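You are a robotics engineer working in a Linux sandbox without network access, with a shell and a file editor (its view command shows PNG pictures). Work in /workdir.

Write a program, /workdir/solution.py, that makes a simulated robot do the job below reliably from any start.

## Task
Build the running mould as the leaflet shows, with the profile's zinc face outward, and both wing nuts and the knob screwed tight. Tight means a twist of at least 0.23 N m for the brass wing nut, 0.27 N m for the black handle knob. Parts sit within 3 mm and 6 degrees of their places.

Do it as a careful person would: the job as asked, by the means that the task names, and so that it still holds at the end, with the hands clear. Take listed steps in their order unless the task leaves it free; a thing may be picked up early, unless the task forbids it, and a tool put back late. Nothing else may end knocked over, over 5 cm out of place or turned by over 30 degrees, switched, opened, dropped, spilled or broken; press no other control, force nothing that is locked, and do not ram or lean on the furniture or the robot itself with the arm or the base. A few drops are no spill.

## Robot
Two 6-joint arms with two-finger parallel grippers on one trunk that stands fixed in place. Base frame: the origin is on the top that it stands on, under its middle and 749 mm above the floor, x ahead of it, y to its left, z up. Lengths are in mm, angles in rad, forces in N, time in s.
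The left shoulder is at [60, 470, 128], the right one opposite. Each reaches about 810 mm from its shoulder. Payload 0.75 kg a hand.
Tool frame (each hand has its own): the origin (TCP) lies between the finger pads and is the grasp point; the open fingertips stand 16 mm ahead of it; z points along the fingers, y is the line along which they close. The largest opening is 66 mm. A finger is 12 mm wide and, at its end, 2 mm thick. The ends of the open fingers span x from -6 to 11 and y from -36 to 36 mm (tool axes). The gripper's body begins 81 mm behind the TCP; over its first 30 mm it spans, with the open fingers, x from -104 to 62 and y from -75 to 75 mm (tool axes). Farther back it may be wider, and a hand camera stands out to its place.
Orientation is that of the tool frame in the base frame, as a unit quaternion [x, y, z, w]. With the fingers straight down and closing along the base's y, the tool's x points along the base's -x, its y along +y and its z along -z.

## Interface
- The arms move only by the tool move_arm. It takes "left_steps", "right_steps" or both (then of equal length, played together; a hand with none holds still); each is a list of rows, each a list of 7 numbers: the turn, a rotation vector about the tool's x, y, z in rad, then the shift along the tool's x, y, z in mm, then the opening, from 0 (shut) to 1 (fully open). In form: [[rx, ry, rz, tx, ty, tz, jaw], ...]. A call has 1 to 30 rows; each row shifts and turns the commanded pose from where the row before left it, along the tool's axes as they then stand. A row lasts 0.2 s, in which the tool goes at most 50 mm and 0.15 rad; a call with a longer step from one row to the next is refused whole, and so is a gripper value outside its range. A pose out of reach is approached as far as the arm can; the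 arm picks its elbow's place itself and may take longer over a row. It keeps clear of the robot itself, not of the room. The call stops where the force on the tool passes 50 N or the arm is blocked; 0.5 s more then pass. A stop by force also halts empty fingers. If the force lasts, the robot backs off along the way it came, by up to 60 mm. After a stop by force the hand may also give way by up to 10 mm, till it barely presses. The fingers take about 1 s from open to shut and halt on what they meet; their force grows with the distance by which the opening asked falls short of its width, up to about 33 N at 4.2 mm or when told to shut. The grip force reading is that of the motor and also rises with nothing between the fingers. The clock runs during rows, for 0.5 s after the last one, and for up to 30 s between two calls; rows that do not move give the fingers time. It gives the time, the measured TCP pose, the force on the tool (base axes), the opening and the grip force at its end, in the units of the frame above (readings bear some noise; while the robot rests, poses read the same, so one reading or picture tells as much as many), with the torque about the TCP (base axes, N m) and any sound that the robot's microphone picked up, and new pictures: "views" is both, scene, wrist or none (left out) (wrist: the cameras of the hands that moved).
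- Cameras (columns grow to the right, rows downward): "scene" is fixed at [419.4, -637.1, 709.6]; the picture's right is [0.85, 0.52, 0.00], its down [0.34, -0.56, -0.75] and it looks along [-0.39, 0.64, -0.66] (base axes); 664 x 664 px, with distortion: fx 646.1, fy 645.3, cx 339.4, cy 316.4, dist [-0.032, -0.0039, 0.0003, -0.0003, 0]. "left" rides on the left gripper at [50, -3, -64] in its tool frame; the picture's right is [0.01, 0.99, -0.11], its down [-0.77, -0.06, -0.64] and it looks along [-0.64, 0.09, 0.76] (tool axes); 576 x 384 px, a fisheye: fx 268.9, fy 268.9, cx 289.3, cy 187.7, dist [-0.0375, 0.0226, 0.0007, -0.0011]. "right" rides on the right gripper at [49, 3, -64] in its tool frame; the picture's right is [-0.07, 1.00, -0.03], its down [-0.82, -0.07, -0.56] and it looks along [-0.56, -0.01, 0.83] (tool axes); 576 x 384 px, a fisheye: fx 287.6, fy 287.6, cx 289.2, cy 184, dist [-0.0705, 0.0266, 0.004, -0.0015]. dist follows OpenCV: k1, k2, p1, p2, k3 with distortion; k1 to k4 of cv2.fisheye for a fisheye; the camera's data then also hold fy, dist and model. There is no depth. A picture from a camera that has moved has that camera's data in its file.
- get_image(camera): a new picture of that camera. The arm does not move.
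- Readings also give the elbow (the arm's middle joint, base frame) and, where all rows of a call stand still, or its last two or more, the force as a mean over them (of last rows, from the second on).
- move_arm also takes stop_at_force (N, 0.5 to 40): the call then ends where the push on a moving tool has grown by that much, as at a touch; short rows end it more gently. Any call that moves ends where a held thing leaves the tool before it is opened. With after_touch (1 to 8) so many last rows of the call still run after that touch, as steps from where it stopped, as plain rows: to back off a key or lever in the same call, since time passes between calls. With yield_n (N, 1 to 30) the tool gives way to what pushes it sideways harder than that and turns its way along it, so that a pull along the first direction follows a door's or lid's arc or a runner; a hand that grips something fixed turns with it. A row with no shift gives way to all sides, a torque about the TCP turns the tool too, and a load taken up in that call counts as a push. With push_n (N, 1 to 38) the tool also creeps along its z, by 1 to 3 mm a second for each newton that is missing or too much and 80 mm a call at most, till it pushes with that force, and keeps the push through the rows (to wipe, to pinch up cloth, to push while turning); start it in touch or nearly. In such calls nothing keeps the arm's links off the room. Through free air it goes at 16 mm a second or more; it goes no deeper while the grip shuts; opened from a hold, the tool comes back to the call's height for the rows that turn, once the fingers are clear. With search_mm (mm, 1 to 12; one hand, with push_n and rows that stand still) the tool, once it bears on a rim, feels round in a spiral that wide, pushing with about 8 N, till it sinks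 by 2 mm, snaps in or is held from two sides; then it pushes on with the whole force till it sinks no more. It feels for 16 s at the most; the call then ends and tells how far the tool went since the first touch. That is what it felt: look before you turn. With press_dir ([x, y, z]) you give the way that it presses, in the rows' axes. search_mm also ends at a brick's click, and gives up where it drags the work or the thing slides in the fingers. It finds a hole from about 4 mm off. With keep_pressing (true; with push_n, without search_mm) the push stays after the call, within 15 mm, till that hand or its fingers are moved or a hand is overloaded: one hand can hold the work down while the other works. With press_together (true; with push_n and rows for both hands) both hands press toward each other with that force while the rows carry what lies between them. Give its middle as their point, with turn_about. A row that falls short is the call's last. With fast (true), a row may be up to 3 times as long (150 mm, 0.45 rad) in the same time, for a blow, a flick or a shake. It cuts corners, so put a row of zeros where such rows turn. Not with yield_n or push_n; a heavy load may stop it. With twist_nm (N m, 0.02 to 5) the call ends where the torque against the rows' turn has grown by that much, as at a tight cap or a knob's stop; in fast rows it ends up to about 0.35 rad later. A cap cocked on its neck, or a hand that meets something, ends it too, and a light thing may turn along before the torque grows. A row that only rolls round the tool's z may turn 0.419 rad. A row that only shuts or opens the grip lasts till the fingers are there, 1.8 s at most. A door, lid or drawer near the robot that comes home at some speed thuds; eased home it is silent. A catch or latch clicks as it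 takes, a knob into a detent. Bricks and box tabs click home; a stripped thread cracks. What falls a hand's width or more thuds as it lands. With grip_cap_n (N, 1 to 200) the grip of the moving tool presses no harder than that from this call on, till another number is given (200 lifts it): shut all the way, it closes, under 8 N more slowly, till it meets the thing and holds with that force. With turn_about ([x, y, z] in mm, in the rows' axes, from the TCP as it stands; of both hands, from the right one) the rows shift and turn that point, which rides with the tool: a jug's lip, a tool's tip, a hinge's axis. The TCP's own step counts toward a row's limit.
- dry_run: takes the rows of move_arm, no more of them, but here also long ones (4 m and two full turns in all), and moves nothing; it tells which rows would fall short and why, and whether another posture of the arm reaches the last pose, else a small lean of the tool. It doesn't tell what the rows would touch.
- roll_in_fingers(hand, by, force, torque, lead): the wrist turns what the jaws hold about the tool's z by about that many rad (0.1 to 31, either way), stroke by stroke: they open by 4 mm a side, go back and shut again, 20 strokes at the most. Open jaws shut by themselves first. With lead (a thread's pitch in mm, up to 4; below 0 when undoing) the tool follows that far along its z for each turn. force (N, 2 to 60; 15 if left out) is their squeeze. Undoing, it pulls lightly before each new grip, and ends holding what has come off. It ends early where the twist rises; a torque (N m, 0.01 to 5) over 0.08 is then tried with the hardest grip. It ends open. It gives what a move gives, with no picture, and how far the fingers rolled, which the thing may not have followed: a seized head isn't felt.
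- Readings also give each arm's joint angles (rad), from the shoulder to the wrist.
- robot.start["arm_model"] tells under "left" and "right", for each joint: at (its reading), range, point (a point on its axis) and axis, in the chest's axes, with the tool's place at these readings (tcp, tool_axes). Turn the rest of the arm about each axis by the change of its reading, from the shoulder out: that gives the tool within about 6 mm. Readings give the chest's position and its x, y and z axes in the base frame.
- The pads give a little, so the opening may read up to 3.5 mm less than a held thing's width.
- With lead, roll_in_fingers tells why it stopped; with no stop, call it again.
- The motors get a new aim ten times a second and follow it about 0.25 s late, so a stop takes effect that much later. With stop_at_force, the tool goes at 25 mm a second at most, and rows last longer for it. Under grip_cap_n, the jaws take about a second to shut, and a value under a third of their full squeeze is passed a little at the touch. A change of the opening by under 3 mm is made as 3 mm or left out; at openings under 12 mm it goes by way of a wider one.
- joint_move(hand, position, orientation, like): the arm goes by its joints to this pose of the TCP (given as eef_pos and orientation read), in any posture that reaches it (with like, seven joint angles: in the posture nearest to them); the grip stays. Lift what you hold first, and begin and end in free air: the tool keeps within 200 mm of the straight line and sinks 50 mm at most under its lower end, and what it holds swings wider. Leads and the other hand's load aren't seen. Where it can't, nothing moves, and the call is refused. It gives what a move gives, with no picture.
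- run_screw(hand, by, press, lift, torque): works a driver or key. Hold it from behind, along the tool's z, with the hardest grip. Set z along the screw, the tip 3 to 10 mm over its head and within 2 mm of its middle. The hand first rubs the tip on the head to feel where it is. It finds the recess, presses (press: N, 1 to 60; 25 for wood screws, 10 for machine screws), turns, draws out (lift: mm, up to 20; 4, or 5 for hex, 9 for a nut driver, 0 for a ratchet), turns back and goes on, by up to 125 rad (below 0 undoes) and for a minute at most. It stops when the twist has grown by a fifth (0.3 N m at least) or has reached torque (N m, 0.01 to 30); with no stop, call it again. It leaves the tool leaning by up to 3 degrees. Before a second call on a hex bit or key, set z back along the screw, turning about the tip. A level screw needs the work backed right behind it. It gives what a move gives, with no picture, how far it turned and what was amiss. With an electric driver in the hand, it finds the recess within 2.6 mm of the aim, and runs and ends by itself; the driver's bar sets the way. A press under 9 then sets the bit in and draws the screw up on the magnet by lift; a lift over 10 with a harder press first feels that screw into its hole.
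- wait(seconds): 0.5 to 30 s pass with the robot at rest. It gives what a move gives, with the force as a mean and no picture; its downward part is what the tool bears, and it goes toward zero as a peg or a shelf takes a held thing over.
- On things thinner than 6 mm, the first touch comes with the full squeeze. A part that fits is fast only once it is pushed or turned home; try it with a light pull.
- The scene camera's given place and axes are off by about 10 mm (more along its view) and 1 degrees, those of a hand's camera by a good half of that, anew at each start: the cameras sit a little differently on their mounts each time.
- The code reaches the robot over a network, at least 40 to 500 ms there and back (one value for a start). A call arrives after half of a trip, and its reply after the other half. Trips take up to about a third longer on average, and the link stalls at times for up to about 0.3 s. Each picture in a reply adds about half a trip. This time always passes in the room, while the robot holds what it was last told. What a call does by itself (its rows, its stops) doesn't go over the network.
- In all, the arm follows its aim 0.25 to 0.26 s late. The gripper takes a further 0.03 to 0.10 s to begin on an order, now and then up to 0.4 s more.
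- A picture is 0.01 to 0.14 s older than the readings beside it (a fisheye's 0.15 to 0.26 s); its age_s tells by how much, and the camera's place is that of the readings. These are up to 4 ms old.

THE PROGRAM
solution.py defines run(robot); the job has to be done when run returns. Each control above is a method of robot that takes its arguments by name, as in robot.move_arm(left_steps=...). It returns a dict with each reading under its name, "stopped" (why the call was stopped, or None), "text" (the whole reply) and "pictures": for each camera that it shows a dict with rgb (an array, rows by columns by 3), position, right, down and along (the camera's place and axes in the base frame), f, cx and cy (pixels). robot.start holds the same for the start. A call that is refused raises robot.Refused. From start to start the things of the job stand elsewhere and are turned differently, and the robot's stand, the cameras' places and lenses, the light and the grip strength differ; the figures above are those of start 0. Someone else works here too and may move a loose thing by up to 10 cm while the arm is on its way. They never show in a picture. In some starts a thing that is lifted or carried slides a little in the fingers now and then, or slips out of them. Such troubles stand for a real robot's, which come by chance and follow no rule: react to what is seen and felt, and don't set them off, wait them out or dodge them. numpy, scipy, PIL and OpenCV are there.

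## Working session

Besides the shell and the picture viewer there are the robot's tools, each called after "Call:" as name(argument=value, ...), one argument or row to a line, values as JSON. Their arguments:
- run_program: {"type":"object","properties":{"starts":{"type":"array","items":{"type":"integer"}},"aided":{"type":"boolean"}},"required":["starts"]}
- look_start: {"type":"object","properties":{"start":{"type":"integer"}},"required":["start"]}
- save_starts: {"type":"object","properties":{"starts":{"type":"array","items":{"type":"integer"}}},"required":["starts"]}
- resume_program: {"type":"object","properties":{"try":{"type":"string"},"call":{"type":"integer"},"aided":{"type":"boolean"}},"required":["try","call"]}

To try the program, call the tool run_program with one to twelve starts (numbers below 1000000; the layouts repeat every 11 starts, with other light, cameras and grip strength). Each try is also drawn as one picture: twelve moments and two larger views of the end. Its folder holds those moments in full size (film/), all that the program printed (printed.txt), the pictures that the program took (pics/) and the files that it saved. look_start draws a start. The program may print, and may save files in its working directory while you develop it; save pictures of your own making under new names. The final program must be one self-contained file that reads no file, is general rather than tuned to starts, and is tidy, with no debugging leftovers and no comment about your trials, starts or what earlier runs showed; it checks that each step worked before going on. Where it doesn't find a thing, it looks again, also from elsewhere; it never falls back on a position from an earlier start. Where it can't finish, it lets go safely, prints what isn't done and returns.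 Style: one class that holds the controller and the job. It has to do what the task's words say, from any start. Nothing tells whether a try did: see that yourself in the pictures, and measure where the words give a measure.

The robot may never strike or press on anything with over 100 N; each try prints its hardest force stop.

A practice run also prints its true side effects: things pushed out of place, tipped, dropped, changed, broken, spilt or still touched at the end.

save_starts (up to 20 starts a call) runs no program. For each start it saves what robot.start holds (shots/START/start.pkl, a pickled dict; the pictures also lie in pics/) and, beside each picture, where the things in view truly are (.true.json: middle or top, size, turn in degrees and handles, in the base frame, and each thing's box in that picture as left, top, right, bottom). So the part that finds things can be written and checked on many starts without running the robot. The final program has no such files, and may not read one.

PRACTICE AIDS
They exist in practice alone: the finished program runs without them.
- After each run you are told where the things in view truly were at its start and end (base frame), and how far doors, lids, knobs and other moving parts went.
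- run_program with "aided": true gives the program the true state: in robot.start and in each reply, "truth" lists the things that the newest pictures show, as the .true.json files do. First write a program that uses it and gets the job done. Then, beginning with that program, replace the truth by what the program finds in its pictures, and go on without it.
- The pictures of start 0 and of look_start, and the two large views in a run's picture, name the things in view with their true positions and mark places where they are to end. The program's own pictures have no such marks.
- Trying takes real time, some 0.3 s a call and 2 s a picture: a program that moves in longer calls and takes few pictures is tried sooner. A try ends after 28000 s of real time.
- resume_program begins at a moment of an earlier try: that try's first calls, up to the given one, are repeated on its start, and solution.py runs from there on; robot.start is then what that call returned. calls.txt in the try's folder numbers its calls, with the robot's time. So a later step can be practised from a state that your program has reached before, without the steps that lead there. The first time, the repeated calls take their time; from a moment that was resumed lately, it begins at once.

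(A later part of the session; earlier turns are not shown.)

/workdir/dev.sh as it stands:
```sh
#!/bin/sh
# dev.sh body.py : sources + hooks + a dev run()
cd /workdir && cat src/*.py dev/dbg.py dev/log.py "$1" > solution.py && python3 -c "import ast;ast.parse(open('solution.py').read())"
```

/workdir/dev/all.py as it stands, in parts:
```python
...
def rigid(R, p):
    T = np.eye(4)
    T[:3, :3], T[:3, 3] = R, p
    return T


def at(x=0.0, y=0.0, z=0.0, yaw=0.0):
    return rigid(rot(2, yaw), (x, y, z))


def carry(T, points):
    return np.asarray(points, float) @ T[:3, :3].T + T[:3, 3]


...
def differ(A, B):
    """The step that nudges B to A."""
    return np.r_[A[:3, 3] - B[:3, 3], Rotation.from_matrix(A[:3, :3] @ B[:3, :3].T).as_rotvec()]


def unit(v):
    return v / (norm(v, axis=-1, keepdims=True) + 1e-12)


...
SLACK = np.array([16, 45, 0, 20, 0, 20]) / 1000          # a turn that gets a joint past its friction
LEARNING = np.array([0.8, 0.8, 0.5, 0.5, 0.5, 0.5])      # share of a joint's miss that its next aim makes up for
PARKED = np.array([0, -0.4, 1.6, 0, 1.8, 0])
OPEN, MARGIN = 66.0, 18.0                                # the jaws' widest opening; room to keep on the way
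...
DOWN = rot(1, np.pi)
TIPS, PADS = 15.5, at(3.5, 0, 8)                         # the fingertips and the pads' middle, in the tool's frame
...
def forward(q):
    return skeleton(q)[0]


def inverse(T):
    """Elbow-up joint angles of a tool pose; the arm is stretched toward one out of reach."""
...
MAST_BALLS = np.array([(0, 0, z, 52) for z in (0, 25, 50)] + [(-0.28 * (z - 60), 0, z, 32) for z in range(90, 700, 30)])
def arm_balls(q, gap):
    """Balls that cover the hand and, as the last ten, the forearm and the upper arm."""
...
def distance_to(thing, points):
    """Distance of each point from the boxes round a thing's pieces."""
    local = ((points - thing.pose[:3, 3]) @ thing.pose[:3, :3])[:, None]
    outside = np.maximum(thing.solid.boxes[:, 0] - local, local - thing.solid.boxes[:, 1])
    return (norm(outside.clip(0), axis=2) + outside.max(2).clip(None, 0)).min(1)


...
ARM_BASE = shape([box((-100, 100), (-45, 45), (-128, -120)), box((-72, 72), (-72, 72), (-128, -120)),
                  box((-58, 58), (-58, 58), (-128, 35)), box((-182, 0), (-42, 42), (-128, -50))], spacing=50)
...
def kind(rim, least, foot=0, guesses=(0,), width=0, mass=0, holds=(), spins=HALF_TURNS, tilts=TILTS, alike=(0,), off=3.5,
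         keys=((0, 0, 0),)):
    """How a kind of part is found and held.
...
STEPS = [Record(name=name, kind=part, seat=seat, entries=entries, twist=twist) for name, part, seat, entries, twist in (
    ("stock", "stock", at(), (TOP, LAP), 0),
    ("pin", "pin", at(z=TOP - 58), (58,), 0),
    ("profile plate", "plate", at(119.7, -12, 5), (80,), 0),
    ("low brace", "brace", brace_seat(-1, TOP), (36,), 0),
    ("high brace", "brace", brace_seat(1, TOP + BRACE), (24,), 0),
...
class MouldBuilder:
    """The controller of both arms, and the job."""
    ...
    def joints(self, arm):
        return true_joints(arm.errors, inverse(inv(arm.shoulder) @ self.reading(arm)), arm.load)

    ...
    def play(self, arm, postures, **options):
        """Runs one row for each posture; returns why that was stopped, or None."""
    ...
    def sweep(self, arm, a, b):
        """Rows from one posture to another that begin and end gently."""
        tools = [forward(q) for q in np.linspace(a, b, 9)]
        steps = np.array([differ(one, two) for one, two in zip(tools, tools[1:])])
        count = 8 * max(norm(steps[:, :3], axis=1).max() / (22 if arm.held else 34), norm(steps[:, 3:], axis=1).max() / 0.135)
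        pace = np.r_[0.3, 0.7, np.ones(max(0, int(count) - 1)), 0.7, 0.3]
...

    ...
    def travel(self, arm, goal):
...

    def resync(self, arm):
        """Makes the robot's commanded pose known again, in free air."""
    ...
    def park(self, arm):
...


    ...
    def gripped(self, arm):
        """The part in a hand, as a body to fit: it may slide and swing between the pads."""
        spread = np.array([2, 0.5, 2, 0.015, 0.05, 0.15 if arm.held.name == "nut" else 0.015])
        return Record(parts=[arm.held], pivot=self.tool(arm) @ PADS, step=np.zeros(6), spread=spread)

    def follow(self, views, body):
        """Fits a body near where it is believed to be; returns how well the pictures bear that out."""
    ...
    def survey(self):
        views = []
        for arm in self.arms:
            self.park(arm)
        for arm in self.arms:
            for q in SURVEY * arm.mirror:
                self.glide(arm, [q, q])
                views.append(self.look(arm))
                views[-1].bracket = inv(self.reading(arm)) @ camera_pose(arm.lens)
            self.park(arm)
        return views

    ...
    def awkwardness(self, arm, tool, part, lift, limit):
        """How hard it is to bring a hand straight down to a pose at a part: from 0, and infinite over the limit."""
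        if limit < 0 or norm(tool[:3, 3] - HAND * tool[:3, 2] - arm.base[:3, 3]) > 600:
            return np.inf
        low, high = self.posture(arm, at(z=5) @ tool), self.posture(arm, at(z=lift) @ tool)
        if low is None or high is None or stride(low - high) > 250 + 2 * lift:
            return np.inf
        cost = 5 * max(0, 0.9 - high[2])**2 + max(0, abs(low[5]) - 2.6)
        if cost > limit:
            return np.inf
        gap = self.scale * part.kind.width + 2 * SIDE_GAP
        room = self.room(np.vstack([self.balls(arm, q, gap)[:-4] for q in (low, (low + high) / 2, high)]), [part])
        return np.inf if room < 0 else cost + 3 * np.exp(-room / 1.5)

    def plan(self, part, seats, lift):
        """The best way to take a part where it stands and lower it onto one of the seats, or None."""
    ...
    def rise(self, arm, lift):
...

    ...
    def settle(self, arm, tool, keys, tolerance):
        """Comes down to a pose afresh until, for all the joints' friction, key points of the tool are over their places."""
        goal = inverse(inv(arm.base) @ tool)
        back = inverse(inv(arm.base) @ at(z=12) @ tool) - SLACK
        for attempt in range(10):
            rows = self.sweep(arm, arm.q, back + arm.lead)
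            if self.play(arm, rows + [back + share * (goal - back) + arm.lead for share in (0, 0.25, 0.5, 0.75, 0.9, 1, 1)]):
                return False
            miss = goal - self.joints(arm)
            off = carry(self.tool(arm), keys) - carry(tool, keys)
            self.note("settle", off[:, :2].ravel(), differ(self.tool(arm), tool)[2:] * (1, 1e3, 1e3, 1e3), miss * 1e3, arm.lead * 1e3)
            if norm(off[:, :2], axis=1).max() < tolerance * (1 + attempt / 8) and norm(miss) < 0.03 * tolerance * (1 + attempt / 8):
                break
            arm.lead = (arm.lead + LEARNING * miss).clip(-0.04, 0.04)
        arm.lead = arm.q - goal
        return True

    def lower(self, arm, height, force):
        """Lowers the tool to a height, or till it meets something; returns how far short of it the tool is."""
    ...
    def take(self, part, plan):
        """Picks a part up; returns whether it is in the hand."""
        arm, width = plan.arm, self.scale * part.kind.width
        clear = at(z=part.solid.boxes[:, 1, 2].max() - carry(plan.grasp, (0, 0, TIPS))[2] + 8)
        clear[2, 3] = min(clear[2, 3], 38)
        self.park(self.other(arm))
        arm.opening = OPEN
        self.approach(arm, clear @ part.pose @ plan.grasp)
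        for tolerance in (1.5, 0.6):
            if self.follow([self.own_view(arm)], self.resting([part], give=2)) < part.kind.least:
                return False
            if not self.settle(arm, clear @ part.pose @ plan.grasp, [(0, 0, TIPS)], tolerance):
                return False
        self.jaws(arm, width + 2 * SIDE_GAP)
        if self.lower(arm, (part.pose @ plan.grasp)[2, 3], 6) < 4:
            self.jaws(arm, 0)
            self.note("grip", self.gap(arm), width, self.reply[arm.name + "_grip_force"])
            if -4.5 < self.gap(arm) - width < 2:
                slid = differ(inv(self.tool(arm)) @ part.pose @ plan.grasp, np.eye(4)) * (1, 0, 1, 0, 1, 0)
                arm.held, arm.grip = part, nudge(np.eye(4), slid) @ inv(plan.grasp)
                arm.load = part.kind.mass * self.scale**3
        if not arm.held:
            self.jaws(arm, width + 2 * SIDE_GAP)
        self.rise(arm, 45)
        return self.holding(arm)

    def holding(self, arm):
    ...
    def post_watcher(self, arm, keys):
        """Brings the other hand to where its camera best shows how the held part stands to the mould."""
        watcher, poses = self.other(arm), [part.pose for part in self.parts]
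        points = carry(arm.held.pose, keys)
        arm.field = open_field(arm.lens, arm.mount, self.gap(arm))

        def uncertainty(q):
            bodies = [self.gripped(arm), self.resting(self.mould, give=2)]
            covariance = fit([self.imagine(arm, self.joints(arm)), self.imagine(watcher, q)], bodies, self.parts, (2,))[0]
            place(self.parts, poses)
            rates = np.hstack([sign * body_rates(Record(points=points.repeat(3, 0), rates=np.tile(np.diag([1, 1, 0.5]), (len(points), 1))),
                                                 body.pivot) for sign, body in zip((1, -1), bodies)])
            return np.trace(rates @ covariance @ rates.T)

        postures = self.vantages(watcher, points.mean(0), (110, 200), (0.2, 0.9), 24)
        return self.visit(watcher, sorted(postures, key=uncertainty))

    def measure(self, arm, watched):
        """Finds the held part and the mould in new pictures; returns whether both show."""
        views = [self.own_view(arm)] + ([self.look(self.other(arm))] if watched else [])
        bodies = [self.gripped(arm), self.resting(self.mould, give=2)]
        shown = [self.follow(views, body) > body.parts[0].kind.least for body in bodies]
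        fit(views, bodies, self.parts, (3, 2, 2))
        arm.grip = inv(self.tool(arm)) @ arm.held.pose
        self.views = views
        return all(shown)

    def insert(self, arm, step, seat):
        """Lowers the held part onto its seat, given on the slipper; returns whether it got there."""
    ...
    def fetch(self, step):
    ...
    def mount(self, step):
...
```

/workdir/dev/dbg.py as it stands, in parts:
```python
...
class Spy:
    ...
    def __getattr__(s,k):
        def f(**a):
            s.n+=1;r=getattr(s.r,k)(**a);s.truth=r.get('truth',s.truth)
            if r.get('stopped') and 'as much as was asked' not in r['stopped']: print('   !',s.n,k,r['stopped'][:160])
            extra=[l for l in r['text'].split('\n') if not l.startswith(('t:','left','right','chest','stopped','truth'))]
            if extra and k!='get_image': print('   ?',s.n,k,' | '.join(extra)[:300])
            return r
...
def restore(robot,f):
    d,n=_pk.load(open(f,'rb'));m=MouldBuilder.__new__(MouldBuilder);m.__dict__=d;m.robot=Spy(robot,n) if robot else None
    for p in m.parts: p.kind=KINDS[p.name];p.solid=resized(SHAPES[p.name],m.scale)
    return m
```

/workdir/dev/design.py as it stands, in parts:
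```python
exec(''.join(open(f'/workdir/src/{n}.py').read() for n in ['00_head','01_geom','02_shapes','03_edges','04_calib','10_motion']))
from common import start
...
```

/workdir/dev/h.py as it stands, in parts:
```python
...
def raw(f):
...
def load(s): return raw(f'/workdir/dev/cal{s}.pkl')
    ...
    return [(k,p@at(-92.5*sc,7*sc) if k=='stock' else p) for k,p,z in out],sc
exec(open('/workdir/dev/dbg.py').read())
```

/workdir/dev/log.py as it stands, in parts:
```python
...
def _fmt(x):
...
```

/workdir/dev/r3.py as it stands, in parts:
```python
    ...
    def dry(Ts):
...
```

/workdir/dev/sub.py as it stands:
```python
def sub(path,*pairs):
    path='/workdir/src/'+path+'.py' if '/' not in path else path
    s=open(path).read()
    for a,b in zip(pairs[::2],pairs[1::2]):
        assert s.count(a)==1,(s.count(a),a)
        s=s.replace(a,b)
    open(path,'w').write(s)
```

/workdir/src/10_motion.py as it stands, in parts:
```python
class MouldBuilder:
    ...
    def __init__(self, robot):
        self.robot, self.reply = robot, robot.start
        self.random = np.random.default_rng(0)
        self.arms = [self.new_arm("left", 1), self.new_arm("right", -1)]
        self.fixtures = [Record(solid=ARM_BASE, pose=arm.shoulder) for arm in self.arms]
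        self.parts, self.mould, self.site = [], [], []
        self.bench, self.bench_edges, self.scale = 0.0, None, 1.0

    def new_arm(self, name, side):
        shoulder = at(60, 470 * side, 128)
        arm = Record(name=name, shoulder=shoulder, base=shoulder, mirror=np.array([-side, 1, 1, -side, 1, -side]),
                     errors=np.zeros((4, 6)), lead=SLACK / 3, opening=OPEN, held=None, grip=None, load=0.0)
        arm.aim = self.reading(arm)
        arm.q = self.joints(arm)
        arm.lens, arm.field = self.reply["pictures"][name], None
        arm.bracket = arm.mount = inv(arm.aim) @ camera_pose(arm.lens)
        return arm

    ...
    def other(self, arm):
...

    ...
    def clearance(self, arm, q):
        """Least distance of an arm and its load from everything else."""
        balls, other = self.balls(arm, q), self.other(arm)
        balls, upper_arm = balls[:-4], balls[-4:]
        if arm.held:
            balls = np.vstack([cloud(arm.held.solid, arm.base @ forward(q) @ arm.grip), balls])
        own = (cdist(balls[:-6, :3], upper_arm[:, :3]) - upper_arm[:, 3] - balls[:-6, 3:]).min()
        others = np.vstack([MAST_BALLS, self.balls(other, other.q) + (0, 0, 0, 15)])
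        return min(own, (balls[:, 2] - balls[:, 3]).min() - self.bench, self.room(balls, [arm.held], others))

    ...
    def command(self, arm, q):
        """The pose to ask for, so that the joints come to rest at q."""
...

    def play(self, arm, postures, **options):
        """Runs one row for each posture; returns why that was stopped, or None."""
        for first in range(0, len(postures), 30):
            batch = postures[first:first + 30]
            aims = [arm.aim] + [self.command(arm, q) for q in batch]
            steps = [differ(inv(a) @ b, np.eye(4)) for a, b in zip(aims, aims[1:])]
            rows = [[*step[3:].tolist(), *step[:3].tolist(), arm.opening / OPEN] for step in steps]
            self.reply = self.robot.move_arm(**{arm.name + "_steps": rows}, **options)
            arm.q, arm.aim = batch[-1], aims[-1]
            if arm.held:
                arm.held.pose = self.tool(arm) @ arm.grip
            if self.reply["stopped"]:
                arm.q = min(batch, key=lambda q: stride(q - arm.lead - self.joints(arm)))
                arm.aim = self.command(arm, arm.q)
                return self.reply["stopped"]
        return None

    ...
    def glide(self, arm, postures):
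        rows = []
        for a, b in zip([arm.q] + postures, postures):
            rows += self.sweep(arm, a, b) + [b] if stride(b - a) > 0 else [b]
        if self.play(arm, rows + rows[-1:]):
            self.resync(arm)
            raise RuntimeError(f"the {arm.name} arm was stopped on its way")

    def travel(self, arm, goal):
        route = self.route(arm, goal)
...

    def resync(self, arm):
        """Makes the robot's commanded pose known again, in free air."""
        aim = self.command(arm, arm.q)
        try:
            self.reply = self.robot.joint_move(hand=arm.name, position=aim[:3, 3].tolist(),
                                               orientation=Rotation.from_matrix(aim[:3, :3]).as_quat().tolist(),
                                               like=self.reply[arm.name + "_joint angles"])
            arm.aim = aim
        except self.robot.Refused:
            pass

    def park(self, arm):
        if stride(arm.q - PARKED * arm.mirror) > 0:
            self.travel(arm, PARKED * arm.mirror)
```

```bash
cd /workdir/dev && cat > dry.py <<'EOF'
from h import *
import re
R=pickle.load(open('../runs/010_start4/dry.pkl','rb'));S=at(60,470,128)
D=[]
for qs,n,r in R:
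    t=r.get('left hand would fall short');first=int(re.search(r'\d+',t)[0])-1-n if t else 99
    if first<1: continue
    if t and 'body' not in t: print(t[-150:])
    for k,q in enumerate(qs[:first+1]): D.append((q,k==first))
pickle.dump(D,open('dryD.pkl','wb'))
out=[]
for q,bad in D:
    b=arm_balls(q,40)[:-4];db=distance_to(Record(solid=ARM_BASE,pose=at()),b[:,:3])-b[:,3];dm=cdist(carry(S,b[:,:3]),MAST_BALLS[:,:3])-MAST_BALLS[:,3]-b[:,3:]
    out.append((bad,db.min()<dm.min(),min(db.min(),dm.min()),db.argmin() if db.min()<dm.min() else dm.min(1).argmin(),dm.min(0).argmin()))
out=np.array(out)
for base in (1,0):
    o=out[out[:,1]==base];print('base' if base else 'mast')
    for k in np.unique(o[:,3]):
        p=o[o[:,3]==k];print(int(k),'bad',np.sort(p[p[:,0]==1,2]).round()[::-1][:12],'ok',np.sort(p[p[:,0]==0,2]).round()[:6])
EOF
python3 dry.py
```

```text
base
0 bad [] ok [34. 40. 52. 56. 57. 57.]
1 bad [] ok [25. 27. 33. 34. 43. 51.]
2 bad [] ok [50. 51. 52. 54. 59. 59.]
3 bad [] ok [37. 45. 49. 53. 56. 57.]
4 bad [] ok [30. 47. 48. 49. 50. 55.]
5 bad [] ok [21. 21. 32. 39. 44. 51.]
6 bad [] ok [26. 44. 53. 65.]
7 bad [] ok [15. 16. 26. 39.]
8 bad [] ok [-6.  0.  4.  8. 15. 20.]
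9 bad [ 19.  18.  12.   9.  -7. -16.] ok [-11.  -4.  11.  13.  16.  17.]
11 bad [] ok [21. 30. 44. 45. 46. 49.]
12 bad [] ok [37. 48. 48. 49. 52. 64.]
13 bad [] ok [17. 39. 40. 45. 56. 61.]
14 bad [] ok [31. 41. 42. 43. 46. 59.]
15 bad [] ok [34. 35. 40. 41. 59. 59.]
16 bad [] ok [25. 36. 36. 37. 41. 55.]
17 bad [] ok [13. 38. 38.]
18 bad [] ok [19. 30. 62.]
19 bad [] ok [-4.  1.  6.  9. 10. 11.]
20 bad [  8.   5.   4.   2.   1.  -7. -11.] ok [-8. -4.  3.  4.  6.  6.]
22 bad [33. 30. 22. 22. 22. 17. 13. 10.] ok [15. 18. 22. 22. 22. 23.]
23 bad [34. 29. 28. 25. 15. 11.  4.] ok [10. 16. 25. 26. 27. 27.]
24 bad [ 5. -6. -7. -8. -8.] ok [-6. -6. -6. -6.  0.  0.]
28 bad [ 20.  18.   6.   4.  -6.  -6. -15. -21. -33. -35.] ok [-35. -21. -21. -20. -20. -20.]
mast
0 bad [5.] ok []
3 bad [] ok [77.]
5 bad [] ok [71.]
8 bad [] ok [ 5.  6. 12. 13. 21. 44.]
9 bad [-1.] ok [-1. 15. 21. 24. 30. 32.]
11 bad [] ok [35. 41.]
12 bad [-6.] ok [1.]
13 bad [] ok [30.]
14 bad [] ok [12. 83. 86. 91.]
15 bad [] ok [26.]
16 bad [6.] ok []
18 bad [-9.] ok []
19 bad [ 5. -3.] ok [ 3. 10. 10. 14. 19. 20.]
20 bad [ 9.  5. -1. -2. -3.] ok [1. 3. 3. 5. 7. 8.]
22 bad [ 2. -3. -3. -4. -5. -6. -7. -8. -9.] ok [-7. -7. -7. -7. -6. -6.]
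23 bad [ 3. -1. -3. -3.] ok [-9. -9. -8. -8. -7. -7.]
24 bad [-15. -21. -22.] ok [-25. -22. -21. -21. -18. -17.]
28 bad [  1.  -6. -14. -15. -15. -16. -17. -17. -18. -18. -19. -20.] ok [-20. -19. -18. -18. -17. -17.]
30 bad [] ok [-3.  3.  6.  8. 11. 13.]
```

```bash
cd /workdir/dev && cat > dry2.py <<'EOF'
from h import *
from scipy.optimize import minimize
D=pickle.load(open('dryD.pkl','rb'));S=at(60,470,128)
T=np.array([forward(q) for q,b in D]);bad=np.array([b for q,b in D]);Q=np.array([q for q,b in D])
base=norm(T[:,:2,3],axis=1)<260
for t,q in zip(T[base&bad],Q[base&bad]):
    b=arm_balls(q,40)[:-10];db=distance_to(Record(solid=ARM_BASE,pose=at()),b[:,:3])-b[:,3]
    if db.min()>9: print('%3.0f'%db.min(),db.argmin(),'shoulder in tool',carry(inv(t),(0,0,0)).round(),'q',q[:3])
print()
for t,q in zip(T[base&~bad],Q[base&~bad]):
    b=arm_balls(q,40)[:-10];db=distance_to(Record(solid=ARM_BASE,pose=at()),b[:,:3])-b[:,3]
    if db.min()<-5: print('%3.0f'%db.min(),db.argmin(),'ok',carry(inv(t),(0,0,0)).round(),'q',q[:3])
EOF
python3 dry2.py
```

```text
 22 22 shoulder in tool [ 14. 176. -93.] q [-0.58 -0.37  2.64]
 29 23 shoulder in tool [ -35. -166.  -78.] q [-1.97 -0.44  2.63]
 13 22 shoulder in tool [ 47. 143. -63.] q [-1.38 -0.56  2.65]
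 18 9 shoulder in tool [-25. 148. -33.] q [-1.93 -0.63  2.58]
 12 9 shoulder in tool [ 58. 129. -33.] q [-2.06 -0.67  2.6 ]
 17 22 shoulder in tool [-89. 117. -63.] q [-0.89 -0.58  2.66]
 25 23 shoulder in tool [-117. -118.  -93.] q [-1.07 -0.41  2.67]
 28 23 shoulder in tool [  84. -130.  -48.] q [-1.67 -0.58  2.61]
 22 22 shoulder in tool [ 62. 141. -63.] q [-1.53 -0.55  2.64]
 22 22 shoulder in tool [ 20. 161. -93.] q [-1.34 -0.42  2.69]
 33 22 shoulder in tool [-121.  125. -108.] q [-0.55 -0.32  2.68]
 10 22 shoulder in tool [ 76. 140. -63.] q [-0.91 -0.52  2.63]
 34 23 shoulder in tool [ -25. -167.  -93.] q [-1.57 -0.39  2.66]
 20 28 shoulder in tool [-88. -93. -33.] q [-0.56 -0.73  2.63]
 18 28 shoulder in tool [-76. 109. -33.] q [-1.59 -0.71  2.62]
 30 22 shoulder in tool [-72. 151. -93.] q [-1.04 -0.4   2.67]
 15 23 shoulder in tool [ -44. -137.  -48.] q [-1.5  -0.63  2.63]
 19 9 shoulder in tool [-53. 121. -33.] q [-1.41 -0.71  2.62]
 11 23 shoulder in tool [   8. -150.  -63.] q [-1.26 -0.56  2.65]

 -8 20 ok [ -49. -113.  -18.] q [-0.92 -0.78  2.6 ]
-14 28 ok [-145.   58.  -63.] q [-0.86 -0.54  2.64]
-20 28 ok [-145.   58.  -78.] q [-0.86 -0.5   2.67]
-20 28 ok [-145.   58.  -93.] q [-0.86 -0.45  2.7 ]
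-20 28 ok [-145.   58. -108.] q [-0.86 -0.39  2.73]
 -6 28 ok [-127.  -55.  -48.] q [-1.56 -0.66  2.65]
-21 28 ok [-127.  -55.  -63.] q [-1.56 -0.62  2.68]
-35 28 ok [-127.  -55.  -78.] q [-1.56 -0.58  2.72]
-11 28 ok [-127.   93.  -63.] q [-1.28 -0.53  2.63]
-15 28 ok [-127.   93.  -78.] q [-1.28 -0.49  2.67]
 -6 24 ok [123.  34. -33.] q [-1.76 -0.73  2.63]
 -6 24 ok [123.  34. -48.] q [-1.76 -0.7   2.67]
 -6 24 ok [123.  34. -63.] q [-1.76 -0.67  2.71]
 -6 24 ok [123.  34. -78.] q [-1.76 -0.63  2.75]
 -6 28 ok [-116.  -63.  -48.] q [-1.85 -0.68  2.66]
 -6 28 ok [-149.  -56.  -63.] q [-1.11 -0.52  2.63]
-10 28 ok [-149.  -56.  -78.] q [-1.11 -0.48  2.66]
-10 28 ok [-149.  -56.  -93.] q [-1.11 -0.43  2.69]
-10 28 ok [-149.  -56. -108.] q [-1.11 -0.38  2.72]
 -6 28 ok [-116.  -68.  -48.] q [-1.54 -0.67  2.66]
-21 28 ok [-116.  -68.  -63.] q [-1.54 -0.64  2.69]
 -6 8 ok [-35. 117.  -3.] q [-2.09 -0.79  2.55]
-11 9 ok [-35. 117. -18.] q [-2.09 -0.78  2.6 ]
```

View /workdir/runs/009_start4/film/08_678s.png

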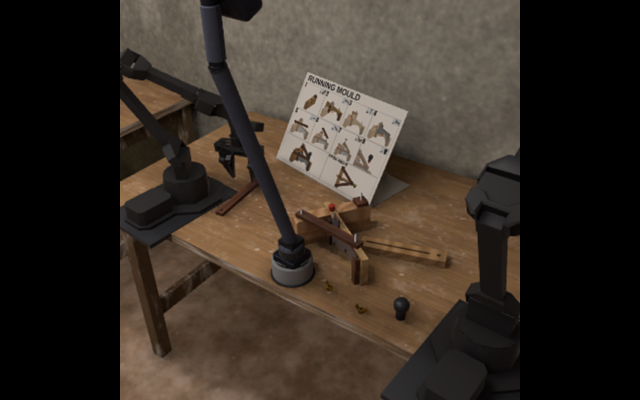

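```bash
cd /workdir/dev && cat > dry2.py <<'EOF'
from h import *
D=pickle.load(open('dryD.pkl','rb'));S=at(60,470,128)
T=np.array([forward(q) for q,b in D]);bad=np.array([b for q,b in D]);Q=np.array([q for q,b in D])
base=norm(T[:,:2,3],axis=1)<260;bad=bad[base];res=[]
for gap in (40,66):
  B=np.array([arm_balls(q,gap)[:-10] for q in Q[base]])
  for sel,name in((np.r_[:22],'fing'),(np.r_[:24,26,29,30],'fp'),(np.r_[:31],'all')):
    b=B[:,sel]
    for x in (-40,-20,0):
     for z in range(-130,30,10):
      d=(norm(b[...,:3]-(x,0,z),axis=2)-b[...,3]).min(1);R=d[bad].max();res.append(((d[~bad]<R).sum(),gap,name,'ball',x,z,round(R)))
    for hx,hy,z in product((40,60,80,100),(0,40,60,80,100),range(-100,40,10)):
      o=np.maximum((-182,-hy,-128)-b[...,:3],b[...,:3]-(hx,hy,z));d=(norm(o.clip(0),axis=2)-b[...,3]).min(1);R=d[bad].max();res.append(((d[~bad]<R).sum(),gap,name,'box',hx,hy,z,round(R)))
print(len(bad),bad.sum())
for r in sorted(res)[:8]: print(r)
for r in [r for r in sorted(res) if r[2]=='all'][:3]+[r for r in sorted(res) if r[3]=='ball'][:3]+[r for r in sorted(res) if r[3]=='ball' and r[2]=='all'][:3]: print(r)
EOF
python3 dry2.py
```

```text
1221 43
(np.int64(68), 66, 'fing', 'ball', 0, -130, 143)
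(np.int64(68), 66, 'fp', 'ball', 0, -130, 143)
(np.int64(74), 66, 'fing', 'ball', 0, -120, 139)
(np.int64(74), 66, 'fp', 'ball', 0, -120, 139)
(np.int64(85), 40, 'fing', 'ball', 0, -120, 146)
(np.int64(85), 40, 'fp', 'ball', 0, -120, 146)
(np.int64(85), 66, 'all', 'ball', 0, -130, 143)
(np.int64(86), 40, 'fing', 'ball', 0, -110, 143)
(np.int64(85), 66, 'all', 'ball', 0, -130, 143)
(np.int64(99), 66, 'all', 'ball', 0, -120, 139)
(np.int64(104), 40, 'all', 'ball', 0, -130, 152)
(np.int64(68), 66, 'fing', 'ball', 0, -130, 143)
(np.int64(68), 66, 'fp', 'ball', 0, -130, 143)
(np.int64(74), 66, 'fing', 'ball', 0, -120, 139)
(np.int64(85), 66, 'all', 'ball', 0, -130, 143)
(np.int64(99), 66, 'all', 'ball', 0, -120, 139)
(np.int64(104), 40, 'all', 'ball', 0, -130, 152)
```

```bash
cd /workdir
cat > dev/r3.py <<'EOF'
def run(robot):
    m=MouldBuilder(robot)
    for a in m.arms: m.resync(a);m.park(a)
    for a,p in ((m.arms[0],(200,30,190)),(m.arms[1],(180,20,190))):
        tool=rigid(DOWN,p);goal=inverse(inv(a.base)@tool);m.travel(a,goal);a.lead=np.array([0,8,6,0,4,3])/1e3
        back=inverse(inv(a.base)@at(z=12)@tool)-SLACK
        for sh in [(0,.25,.5,.75,.9,1,1),(0,0,1,1,1),(0,0,.5,1,1,1),(0,0,.3,.5,.65,.75,.83,.89,.93,.96,.98,1,1),(0,0,.2,.4,.6,.8,1),(0,0,.2,.4,.6,.8,1,1,1,1,1,1,1,1)]:
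            E=[]
            for k in range(10):
                m.play(a,m.sweep(a,a.q,back+a.lead)+[back+s*(goal-back)+a.lead for s in sh]);E.append(np.r_[differ(m.tool(a),tool)[:3],(goal-m.joints(a))*1e3])
            E=np.array(E);print(len(sh),_fmt(E.mean(0)),_fmt(E.std(0)),_fmt(E[:,3]))
        m.park(a)
EOF
./dev.sh dev/r3.py
```

```text
(no output)
```

Call:
run_program(
  starts=[4],
  aided=true,
)

```text
start 4: the program ran to its end; ended at 440 s after 128 calls; force stops 0; side effects: none; picture: runs/011_start4/film.png
truly, at the start (base frame, mm): slotted beech slipper middle [168.0, 153.0, 54.0], turned -107.0 degrees; notched pine stock middle [142.0, -213.0, 54.0], turned 107.0 degrees; zinc profile plate middle [224.0, -156.0, 51.0], turned -68.0 degrees; red-headed locking pin middle [263.0, -252.0, 36.0], turned 147.0 degrees; dark wooden brace middle [158.0, 271.0, 3.0], turned 12.0 degrees; dark wooden brace middle [149.0, 342.0, 3.0], turned 11.0 degrees; brass wing nut middle [10.0, -106.0, 6.0], turned -115.0 degrees; brass wing nut middle [-3.0, -208.0, 6.0], turned -81.0 degrees; black handle knob middle [38.0, -285.0, 23.0], turned -61.0 degrees; leaflet middle [453.0, 197.0, 128.0], turned -98.0 degrees; slotted wooden block middle [229.0, -169.0, 9.0], turned 112.0 degrees
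truly, at the end (base frame, mm): slotted beech slipper middle [168.0, 153.0, 54.0], turned -107.0 degrees; notched pine stock middle [142.0, -213.0, 54.0], turned 107.0 degrees; zinc profile plate middle [224.0, -156.0, 51.0], turned -68.0 degrees; red-headed locking pin middle [263.0, -252.0, 36.0], turned 147.0 degrees; dark wooden brace middle [158.0, 271.0, 3.0], turned 12.0 degrees; dark wooden brace middle [149.0, 342.0, 3.0], turned 11.0 degrees; brass wing nut middle [10.0, -106.0, 6.0], turned -115.0 degrees; brass wing nut middle [-3.0, -208.0, 6.0], turned -81.0 degrees; black handle knob middle [38.0, -285.0, 23.0], turned -61.0 degrees; leaflet middle [453.0, 197.0, 128.0], turned -98.0 degrees
7 [-2.3 0.4 1.6 3.2 4.3 -1.4 2.8 -2.6 -1.4] [0.5 0.6 0.7 0.7 3.3 4.6 1.9 3.8 1.2] [3.4 2.8 1.7 4.3 3.0 3.1 2.9 3.1 4.3 3.6]
5 [-2.9 1.5 2.1 4.2 8.8 -6.5 1.7 -2.3 1.8] [0.9 0.6 0.9 2.3 3.3 4.7 2.4 3.4 3.0] [2.3 1.9 5.9 3.0 0.4 6.9 7.1 7.0 3.6 4.2]
6 [-4.0 1.1 2.7 7.1 8.2 -3.5 1.1 -5.1 3.8] [0.6 0.6 0.9 1.3 2.5 4.9 1.2 3.7 2.2] [8.3 8.1 5.3 5.1 8.6 7.1 5.7 7.5 7.0 8.7]
13 [-5.4 0.6 2.3 9.1 10.1 -7.8 3.9 0.2 2.9] [0.7 0.3 0.7 1.6 1.8 2.5 2.0 2.2 1.4] [6.6 6.6 7.9 7.7 9.4 10.6 9.6 10.1 10.9 11.1]
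7 [-6.9 0.3 2.1 13.1 10.2 -8.6 2.1 -0.1 2.9] [0.4 0.7 0.6 0.8 3.1 4.9 0.7 3.5 1.8] [13.7 13.4 11.6 13.3 14.2 13.4 12.8 12.6 14.2 12.1]
14 [-7.2 0.2 2.9 14.0 9.5 -4.8 2.2 -3.7 3.8] [0.6 0.4 0.5 1.0 2.8 4.5 1.7 3.2 2.3] [12.8 14.0 14.2 15.8 13.4 13.9 13.6 12.6 13.5 15.8]
7 [2.5 -1.7 0.7 4.1 8.2 -11.5 4.1 6.9 2.5] [0.5 0.4 0.7 1.0 3.0 5.3 2.2 5.1 1.2] [3.3 2.8 3.5 2.3 5.5 4.2 4.3 4.6 5.4 5.0]
5 [2.6 -2.5 0.7 3.9 12.0 -18.1 5.5 9.7 1.3] [0.7 0.5 0.6 1.6 2.8 5.8 1.4 3.7 2.0] [5.7 2.5 4.4 4.7 3.6 2.8 3.8 1.3 7.4 3.1]
6 [3.8 -2.7 0.6 6.1 12.4 -18.9 6.6 10.8 2.8] [0.7 0.9 1.0 1.7 4.7 9.7 1.8 6.7 1.6] [2.5 3.9 6.4 8.2 6.0 8.7 7.1 6.7 5.3 6.2]
13 [6.5 -3.1 -0.7 10.4 12.6 -23.6 9.4 16.5 8.2] [0.8 0.4 1.0 0.8 2.6 2.6 2.7 3.1 1.8] [10.5 9.8 10.0 10.3 10.9 9.3 10.6 9.3 11.1 12.0]
7 [7.2 -3.1 -0.3 10.4 14.8 -26.0 12.7 19.8 9.9] [0.4 0.4 0.9 1.2 3.8 5.5 1.5 4.3 2.3] [11.0 10.9 12.2 9.6 12.5 10.3 9.4 8.8 9.8 9.1]
14 [6.5 -4.1 -1.6 9.4 18.8 -37.1 13.0 24.9 6.9] [0.5 0.4 1.0 1.3 3.0 5.1 2.7 3.8 1.2] [9.9 11.9 8.4 10.2 8.1 10.4 9.5 9.2 7.2 9.2]
```

```bash
cd /workdir && cat > dev/r3.py <<'EOF'
def run(robot):
    m=MouldBuilder(robot)
    for a in m.arms: m.resync(a);m.park(a)
    for a,p in ((m.arms[0],(200,30,190)),(m.arms[1],(180,-60,150))):
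        tool=rigid(DOWN,p);goal=inverse(inv(a.base)@tool);m.travel(a,goal);a.lead=np.array([0,8,6,0,4,3])/1e3
        for up,sl,n1,n2,jm in [(12,45,4,4,0),(12,45,13,13,0),(6,28,13,13,0),(6,28,6,6,0),(6,28,0,8,1),(6,28,0,0,2),(12,45,0,0,2)]:
            E=[];back=inverse(inv(a.base)@at(z=up)@tool)-np.array([16,sl,0,20,0,20])/1e3;m.resync(a);t=m.reply['t']
            for k in range(14):
                if jm: a.q=back+a.lead;m.resync(a)
                if jm==2: a.q=goal+a.lead;m.resync(a)
                else: m.play(a,[back+s*(goal-back)+a.lead for s in np.r_[np.linspace(1,0,n1+1)[1:],np.linspace(0,1,n2+1),1]])
                E.append(np.r_[differ(m.tool(a),tool)[:3],(goal-m.joints(a))*1e3])
            E=np.array(E);print(up,sl,n1,n2,jm,_fmt(E.mean(0)),_fmt(E.std(0)[:3]*10),_fmt(np.diff(E,axis=0).std(0)[:3]*10),round((m.reply['t']-t)/14,1))
        m.park(a)
EOF
./dev.sh dev/r3.py
```

```text
(no output)
```

Call:
run_program(
  starts=[4],
  aided=true,
)

```text
start 4: the program ran to its end; ended at 821 s after 302 calls; force stops 0; side effects: none; picture: runs/012_start4/film.png
truly, at the start (base frame, mm): slotted beech slipper middle [168.0, 153.0, 54.0], turned -107.0 degrees; notched pine stock middle [142.0, -213.0, 54.0], turned 107.0 degrees; zinc profile plate middle [224.0, -156.0, 51.0], turned -68.0 degrees; red-headed locking pin middle [263.0, -252.0, 36.0], turned 147.0 degrees; dark wooden brace middle [158.0, 271.0, 3.0], turned 12.0 degrees; dark wooden brace middle [149.0, 342.0, 3.0], turned 11.0 degrees; brass wing nut middle [10.0, -106.0, 6.0], turned -115.0 degrees; brass wing nut middle [-3.0, -208.0, 6.0], turned -81.0 degrees; black handle knob middle [38.0, -285.0, 23.0], turned -61.0 degrees; leaflet middle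 [453.0, 197.0, 128.0], turned -98.0 degrees; slotted wooden block middle [229.0, -169.0, 9.0], turned 112.0 degrees
truly, at the end (base frame, mm): slotted beech slipper middle [168.0, 153.0, 54.0], turned -107.0 degrees; notched pine stock middle [142.0, -213.0, 54.0], turned 107.0 degrees; zinc profile plate middle [224.0, -156.0, 51.0], turned -68.0 degrees; red-headed locking pin middle [263.0, -252.0, 36.0], turned 147.0 degrees; dark wooden brace middle [158.0, 271.0, 3.0], turned 12.0 degrees; dark wooden brace middle [149.0, 342.0, 3.0], turned 11.0 degrees; brass wing nut middle [10.0, -106.0, 6.0], turned -115.0 degrees; brass wing nut middle [-3.0, -208.0, 6.0], turned -81.0 degrees; black handle knob middle [38.0, -285.0, 23.0], turned -61.0 degrees; leaflet middle [453.0, 197.0, 128.0], turned -98.0 degrees
12 45 4 4 0 [-2.3 -0.2 2.0 4.0 2.5 2.9 1.8 -4.3 1.3] [4.9 4.2 8.4] [6.1 5.0 13.1] 2.9
12 45 13 13 0 [-1.9 -0.0 1.4 3.4 2.7 0.6 1.5 -2.4 1.5] [5.5 4.0 10.3] [8.6 4.9 16.7] 6.5
6 28 13 13 0 [-2.2 -0.6 1.1 2.8 0.8 2.3 4.8 -2.7 -0.1] [4.6 3.2 6.3] [4.8 3.5 9.8] 6.4
6 28 6 6 0 [-1.5 -0.0 0.9 1.2 1.0 1.4 4.6 -3.2 0.2] [3.3 6.4 10.2] [5.0 10.7 12.5] 3.6
6 28 0 8 1 [-2.1 -0.5 1.6 2.5 1.3 3.2 5.0 -3.5 -1.5] [3.0 4.4 7.1] [4.4 5.9 7.7] 3.9
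6 28 0 0 2 [-2.0 -0.4 2.2 3.4 1.6 4.9 2.1 -5.5 4.6] [2.3 3.4 3.9] [3.6 4.0 6.8] 2.2
12 45 0 0 2 [-2.0 -0.4 2.5 3.6 2.4 4.6 1.9 -4.7 3.1] [2.7 2.4 2.5] [3.5 3.0 3.8] 2.2
12 45 4 4 0 [2.5 -1.7 1.5 5.0 4.0 -0.6 3.7 -3.2 3.3] [4.3 7.5 6.2] [3.5 7.1 8.5] 2.8
12 45 13 13 0 [2.4 0.2 1.1 4.2 -1.5 6.0 2.5 -3.2 2.0] [7.6 4.6 5.2] [10.2 5.6 7.8] 6.5
6 28 13 13 0 [2.5 -0.6 0.7 3.9 -1.0 3.8 4.5 -4.2 1.1] [3.0 2.1 4.6] [5.1 3.2 6.8] 6.4
6 28 6 6 0 [2.8 -1.3 0.1 5.3 -0.2 0.7 3.9 -3.4 1.9] [5.3 4.4 7.0] [5.9 5.2 11.1] 3.6
6 28 0 8 1 [1.9 -0.8 0.4 3.4 -0.4 1.8 2.9 -3.6 2.6] [5.9 3.1 6.1] [7.5 4.1 10.3] 3.9
6 28 0 0 2 [2.1 -1.2 0.8 3.6 0.8 1.4 4.0 -4.6 4.0] [4.2 4.1 6.2] [6.1 5.5 9.1] 2.1
12 45 0 0 2 [2.3 -0.6 1.8 3.6 1.4 4.2 4.2 -4.9 3.5] [2.3 2.3 2.5] [3.6 3.1 3.2] 2.2
```

```bash
cd /workdir
python3 - <<'EOF'
import sys; sys.path.insert(0,'/workdir/dev')
from sub import sub
s=open('/workdir/src/10_motion.py').read()
a=s.index('    def resync');b=s.index('    def park')
s=s[:a]+'''    def hop(self, arm, q):
        """A short move by the joints, which also rids the commanded pose of the errors that rows have added up."""
        aim = self.command(arm, q)
        try:
            self.reply = self.robot.joint_move(hand=arm.name, position=aim[:3, 3].tolist(),
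                                               orientation=Rotation.from_matrix(aim[:3, :3]).as_quat().tolist(),
                                               like=self.reply[arm.name + "_joint angles"])
            arm.q, arm.aim = q, aim
        except self.robot.Refused:
            self.play(arm, self.sweep(arm, arm.q, q))
        if self.reply["stopped"]:
            raise RuntimeError(f"the {arm.name} arm was stopped")

'''+s[b:]
open('/workdir/src/10_motion.py','w').write(s)
sub('10_motion','''            self.resync(arm)
            raise RuntimeError(f"the {arm.name} arm was stopped on its way")
''','''            raise RuntimeError(f"the {arm.name} arm was stopped on its way")
        self.hop(arm, arm.q)
''','if self.play(arm, rows + rows[-1:]):','if self.play(arm, rows):','lead=SLACK / 3','lead=SLACK / 4',
'''            if arm.held:
                arm.held.pose = self.tool(arm) @ arm.grip
''','')
sub('11_sight','self.glide(arm, [q, q])','self.glide(arm, [q])',
'''        spread = np.array([2, 0.5,''','''        arm.held.pose = self.tool(arm) @ arm.grip
        spread = np.array([2, 0.5,''')
sub('01_geom',"LEARNING = np.array([0.8, 0.8, 0.5, 0.5, 0.5, 0.5])      # share of a joint's miss that its next aim makes up for\n",'')
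sub('13_hand','''            rows = self.sweep(arm, arm.q, back + arm.lead)
            if self.play(arm, rows + [back + share * (goal - back) + arm.lead for share in (0, 0.25, 0.5, 0.75, 0.9, 1, 1)]):
                return False
''','''            self.hop(arm, back + arm.lead)
            self.hop(arm, goal + arm.lead)
''','''                break
            arm.lead = (arm.lead + LEARNING * miss).clip(-0.04, 0.04)
        arm.lead = arm.q - goal
        return True
''','''                return
            arm.lead = (arm.lead + miss * max(0.5, 1 - attempt / 4)).clip(-0.04, 0.04)
        raise RuntimeError(f"the {arm.name} hand doesn't get to its place")
''','''            if not self.settle(arm, clear @ part.pose @ plan.grasp, [(0, 0, TIPS)], tolerance):
                return False
''','''            self.settle(arm, clear @ part.pose @ plan.grasp, [(0, 0, TIPS)], tolerance)
''','''        self.rise(arm, 45)
        self.resync(arm)
''','''        self.rise(arm, 45)
''','''            self.resync(arm)
''','','''        watcher, poses = self.other(arm), [part.pose for part in self.parts]
''','''        arm.held.pose = self.tool(arm) @ arm.grip
        watcher, poses = self.other(arm), [part.pose for part in self.parts]
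''','''        shown = [self.follow(views, body) > body.parts[0].kind.least for body in bodies]
''','''        for body in bodies:
            if self.follow(views, body) < body.parts[0].kind.least:
                raise RuntimeError(f"the {body.parts[0].name} isn't where it was")
''','''        self.views = views
        return all(shown)
''','','; returns whether both show','',
'miss * 1e3, arm.lead * 1e3)','miss * 1e3, arm.lead * 1e3, self.reply["t"])')
sub('14_build','self.resync(arm)','self.hop(arm, arm.q)')
sub('12_plan','''        return np.inf if room < 0 else cost + 3 * np.exp(-room / 1.5)
''','''        return np.inf if room < 0 or self.meets_base(arm, low) else cost + 3 * np.exp(-room / 1.5)

    def meets_base(self, arm, q):
        """Whether the robot would hold the hand off the arm's own base in this posture, or just beyond it."""
        tool, key = forward(q), (arm.name, *q.round(2))
        if norm(tool[:2, 3]) < 215 and key not in self.held_off:
            beyond = inverse(at(*-8 * unit(tool[:2, 3]), -10) @ tool)
            way = [self.command(arm, q) for q in np.linspace(arm.q, beyond, 12)]
            self.held_off[key] = "last pose" in self.robot.dry_run(**{arm.name + "_steps": self.rows(arm, way)})["text"]
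        return self.held_off.get(key, False)
''')
sub('10_motion','''    def play(self''','''    def rows(self, arm, aims):
        steps = [differ(inv(a) @ b, np.eye(4)) for a, b in zip([arm.aim] + aims, aims)]
        return [[*step[3:].tolist(), *step[:3].tolist(), arm.opening / OPEN] for step in steps]

    def play(self''','''            aims = [arm.aim] + [self.command(arm, q) for q in batch]
            steps = [differ(inv(a) @ b, np.eye(4)) for a, b in zip(aims, aims[1:])]
            rows = [[*step[3:].tolist(), *step[:3].tolist(), arm.opening / OPEN] for step in steps]
            self.reply = self.robot.move_arm(**{arm.name + "_steps": rows}, **options)
''','''            aims = [self.command(arm, q) for q in batch]
            self.reply = self.robot.move_arm(**{arm.name + "_steps": self.rows(arm, aims)}, **options)
''','self.parts, self.mould, self.site = [], [], []','self.parts, self.mould, self.site, self.held_off = [], [], [], {}')
sub('/workdir/dev/dbg.py',"s.n+=1;r=getattr(s.r,k)(**a);s.truth","""s.n+=1
            try: r=getattr(s.r,k)(**a)
            except s.Refused as e: print('   refused',s.n,k,str(e)[:200],file=open('log.txt','a'));raise
            s.truth""","print('   !',s.n,k,r['stopped'][:160])","print('   !',s.n,k,r['stopped'][:200],file=open('log.txt','a'))",
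"k!='get_image': print('   ?',s.n,k,' | '.join(extra)[:300])","k not in('get_image','dry_run'): print('   ?',s.n,k,' | '.join(extra)[:300],file=open('log.txt','a'))",
"    for p in m.parts: p.kind","    m.__dict__.setdefault('held_off',{})\n    for p in m.parts: p.kind")
EOF
cat > dev/r2.py <<'EOF'
def run(robot):
    m=restore(robot,'/workdir/runs/008_start4/ck_140.pkl')
    try:
        for st in STEPS[2:5]: m.mount(st)
        st=STEPS[5];plan=m.fetch(st);print(m.insert(plan.arm,st,inv(m.mould[0].pose)@plan.seat),plan.arm.q)
    except Exception:
        import traceback;print(traceback.format_exc()[-400:])
EOF
./dev.sh dev/r2.py
```

```text
(no output)
```

Call:
resume_program(
  try="008_start4",
  call=140,
  aided=true,
)

```text
start 4: the program ran to its end; ended at 551 s after 108 calls; force stops 0; side effects: horse brace1 is still touched; picture: runs/013_start4/film.png
truly, at the start (base frame, mm): slotted beech slipper middle [168.0, 153.0, 54.0], turned -107.0 degrees; notched pine stock middle [142.0, -213.0, 54.0], turned 107.0 degrees; zinc profile plate middle [224.0, -156.0, 51.0], turned -68.0 degrees; red-headed locking pin middle [263.0, -252.0, 36.0], turned 147.0 degrees; dark wooden brace middle [158.0, 271.0, 3.0], turned 12.0 degrees; dark wooden brace middle [149.0, 342.0, 3.0], turned 11.0 degrees; brass wing nut middle [10.0, -106.0, 6.0], turned -115.0 degrees; brass wing nut middle [-3.0, -208.0, 6.0], turned -81.0 degrees; black handle knob middle [38.0, -285.0, 23.0], turned -61.0 degrees; leaflet middle [453.0, 197.0, 128.0], turned -98.0 degrees; slotted wooden block middle [229.0, -169.0, 9.0], turned 112.0 degrees
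truly, at the end (base frame, mm): slotted beech slipper middle [180.0, 19.0, 54.0], turned -120.0 degrees; notched pine stock middle [130.0, -52.0, 54.0], turned -121.0 degrees; zinc profile plate middle [113.0, -71.0, 51.0], turned -121.0 degrees; red-headed locking pin middle [180.0, 20.0, 58.0], turned 27.0 degrees; dark wooden brace middle [105.0, -26.0, 124.0], turned 87.0 degrees; dark wooden brace middle [149.0, 342.0, 3.0], turned 11.0 degrees; brass wing nut middle [-3.0, -208.0, 6.0], turned -81.0 degrees; black handle knob middle [38.0, -285.0, 23.0], turned -61.0 degrees; slotted wooden block middle [224.0, -176.0, 9.0], turned 111.0 degrees; leaflet middle [453.0, 197.0, 128.0], turned -98.0 degrees
^^^^^^^^^^^^^^^^^^^^^^^^^^^^^^^^^^^^^^^^^^^^^^^
  File "solution.py", line 1481, in g
    r=f(self,*a,**k);after(self,r,*a,**k);return r
  File "solution.py", line 1382, in insert
    self.measure(arm, watched)
    ~~~~~~~~~~~~^^^^^^^^^^^^^^
  File "solution.py", line 1364, in measure
    raise RuntimeError(f"the {body.parts[0].name} isn't where it was")
RuntimeError: the brace isn't where it was
```

```bash
cd /workdir && grep -vE "follow" runs/013_start4/log.txt | cut -c1-170 | sed -E 's/(settle \[[^]]*\] \[[^]]*\]).*\]/\1/' | tail -75
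```

```text
  147 settle [1.0 -1.2] [2.1 1.1 0.4 0.8] 406.40
  149 settle [-0.6 0.2] [-0.0 -3.4 -3.5 1.0] 408.60
  152 settle [-0.6 0.8] [-0.3 3.3 0.3 0.5] 411.30
  154 settle [-0.3 -0.7] [0.5 -3.3 -2.6 1.5] 413.40
  156 settle [0.1 -0.2] [0.2 -6.7 -0.4 -1.4] 415.60
  158 lower [208.5 -111.8 6.0] [1.2 1.3 4.5] False
  159 lower [208.4 -112.0 0.3] [1.2 0.7 3.1] False
  160 grip 4.00 4.72 32.00
  161 take plate True right tilt 0.00 0.00
  166 settle [0.8 0.1 0.5 0.2] [0.0 -0.5 -2.6 -2.0] 434.80
  168 watcher True [143.4 34.8 119.9]
  170 off [-1.3 1.0 88.5 -1.4 -0.5 86.6] [16.5 3.3 -9.5]
  172 settle [0.0 -0.2 0.3 -0.4] [-0.2 -4.8 -0.0 2.0] 446.00
  174 settle [-0.0 0.2 0.3 -0.0] [-0.3 2.4 -0.4 2.3] 448.20
  176 off [-0.4 -0.2 83.0 -0.4 -0.3 82.3] [3.5 -3.1 -0.6]
  178 lower [142.3 -27.7 4.9] [0.6 0.5 3.4] False
  179 lower [142.3 -28.0 2.3] [0.1 1.7 2.8] True
  181 down -1.74 [-1.7 -0.1 -0.1 -1.7 -0.8 -0.9] [4.3 -3.2 -4.4]
  181 == checkpoint inserted profile plate t 461.60 cpu 4
  183 == checkpoint profile plate t 467.80 cpu 4
  214 settle [-0.0 0.6] [-0.0 3.4 4.0 -4.8] 497.40
  217 settle [0.2 0.7] [0.1 5.6 -0.1 -4.8] 500.30
  219 settle [-0.8 0.4] [-0.6 -0.6 1.4 3.1] 502.60
  221 settle [0.4 -0.7] [0.3 -4.5 0.9 1.2] 505.00
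  223 settle [0.1 0.2] [-0.6 -2.5 1.2 1.1] 507.30
  225 lower [175.9 274.4 5.6] [-1.3 -2.3 4.1] False
  226 lower [176.4 274.1 0.3] [1.1 -2.2 4.2] False
  227 grip 23.60 24.53 31.90
  228 take brace True left tilt 0.00 0.16
  233 settle [0.3 -0.2 -0.1 -0.2] [1.8 -8.0 -5.5 2.5] 527.40
  236 watcher True [-88.3 -126.8 51.7]
  238 off [0.8 0.1 47.4 0.8 -0.2 46.0] [-7.6 2.8 -1.3]
  240 settle [0.0 -0.2 0.3 -0.3] [2.4 -6.4 -1.4 -1.4] 544.20
  242 off [-0.8 -0.4 44.6 -0.8 -0.4 43.6] [-5.3 3.5 -0.2]
  244 settle [0.3 -0.7 0.1 -0.7] [2.6 -5.6 -4.9 1.1] 548.00
  246 settle [0.1 -0.0 -0.1 -0.0] [-0.5 -1.0 4.8 1.1] 550.10
```

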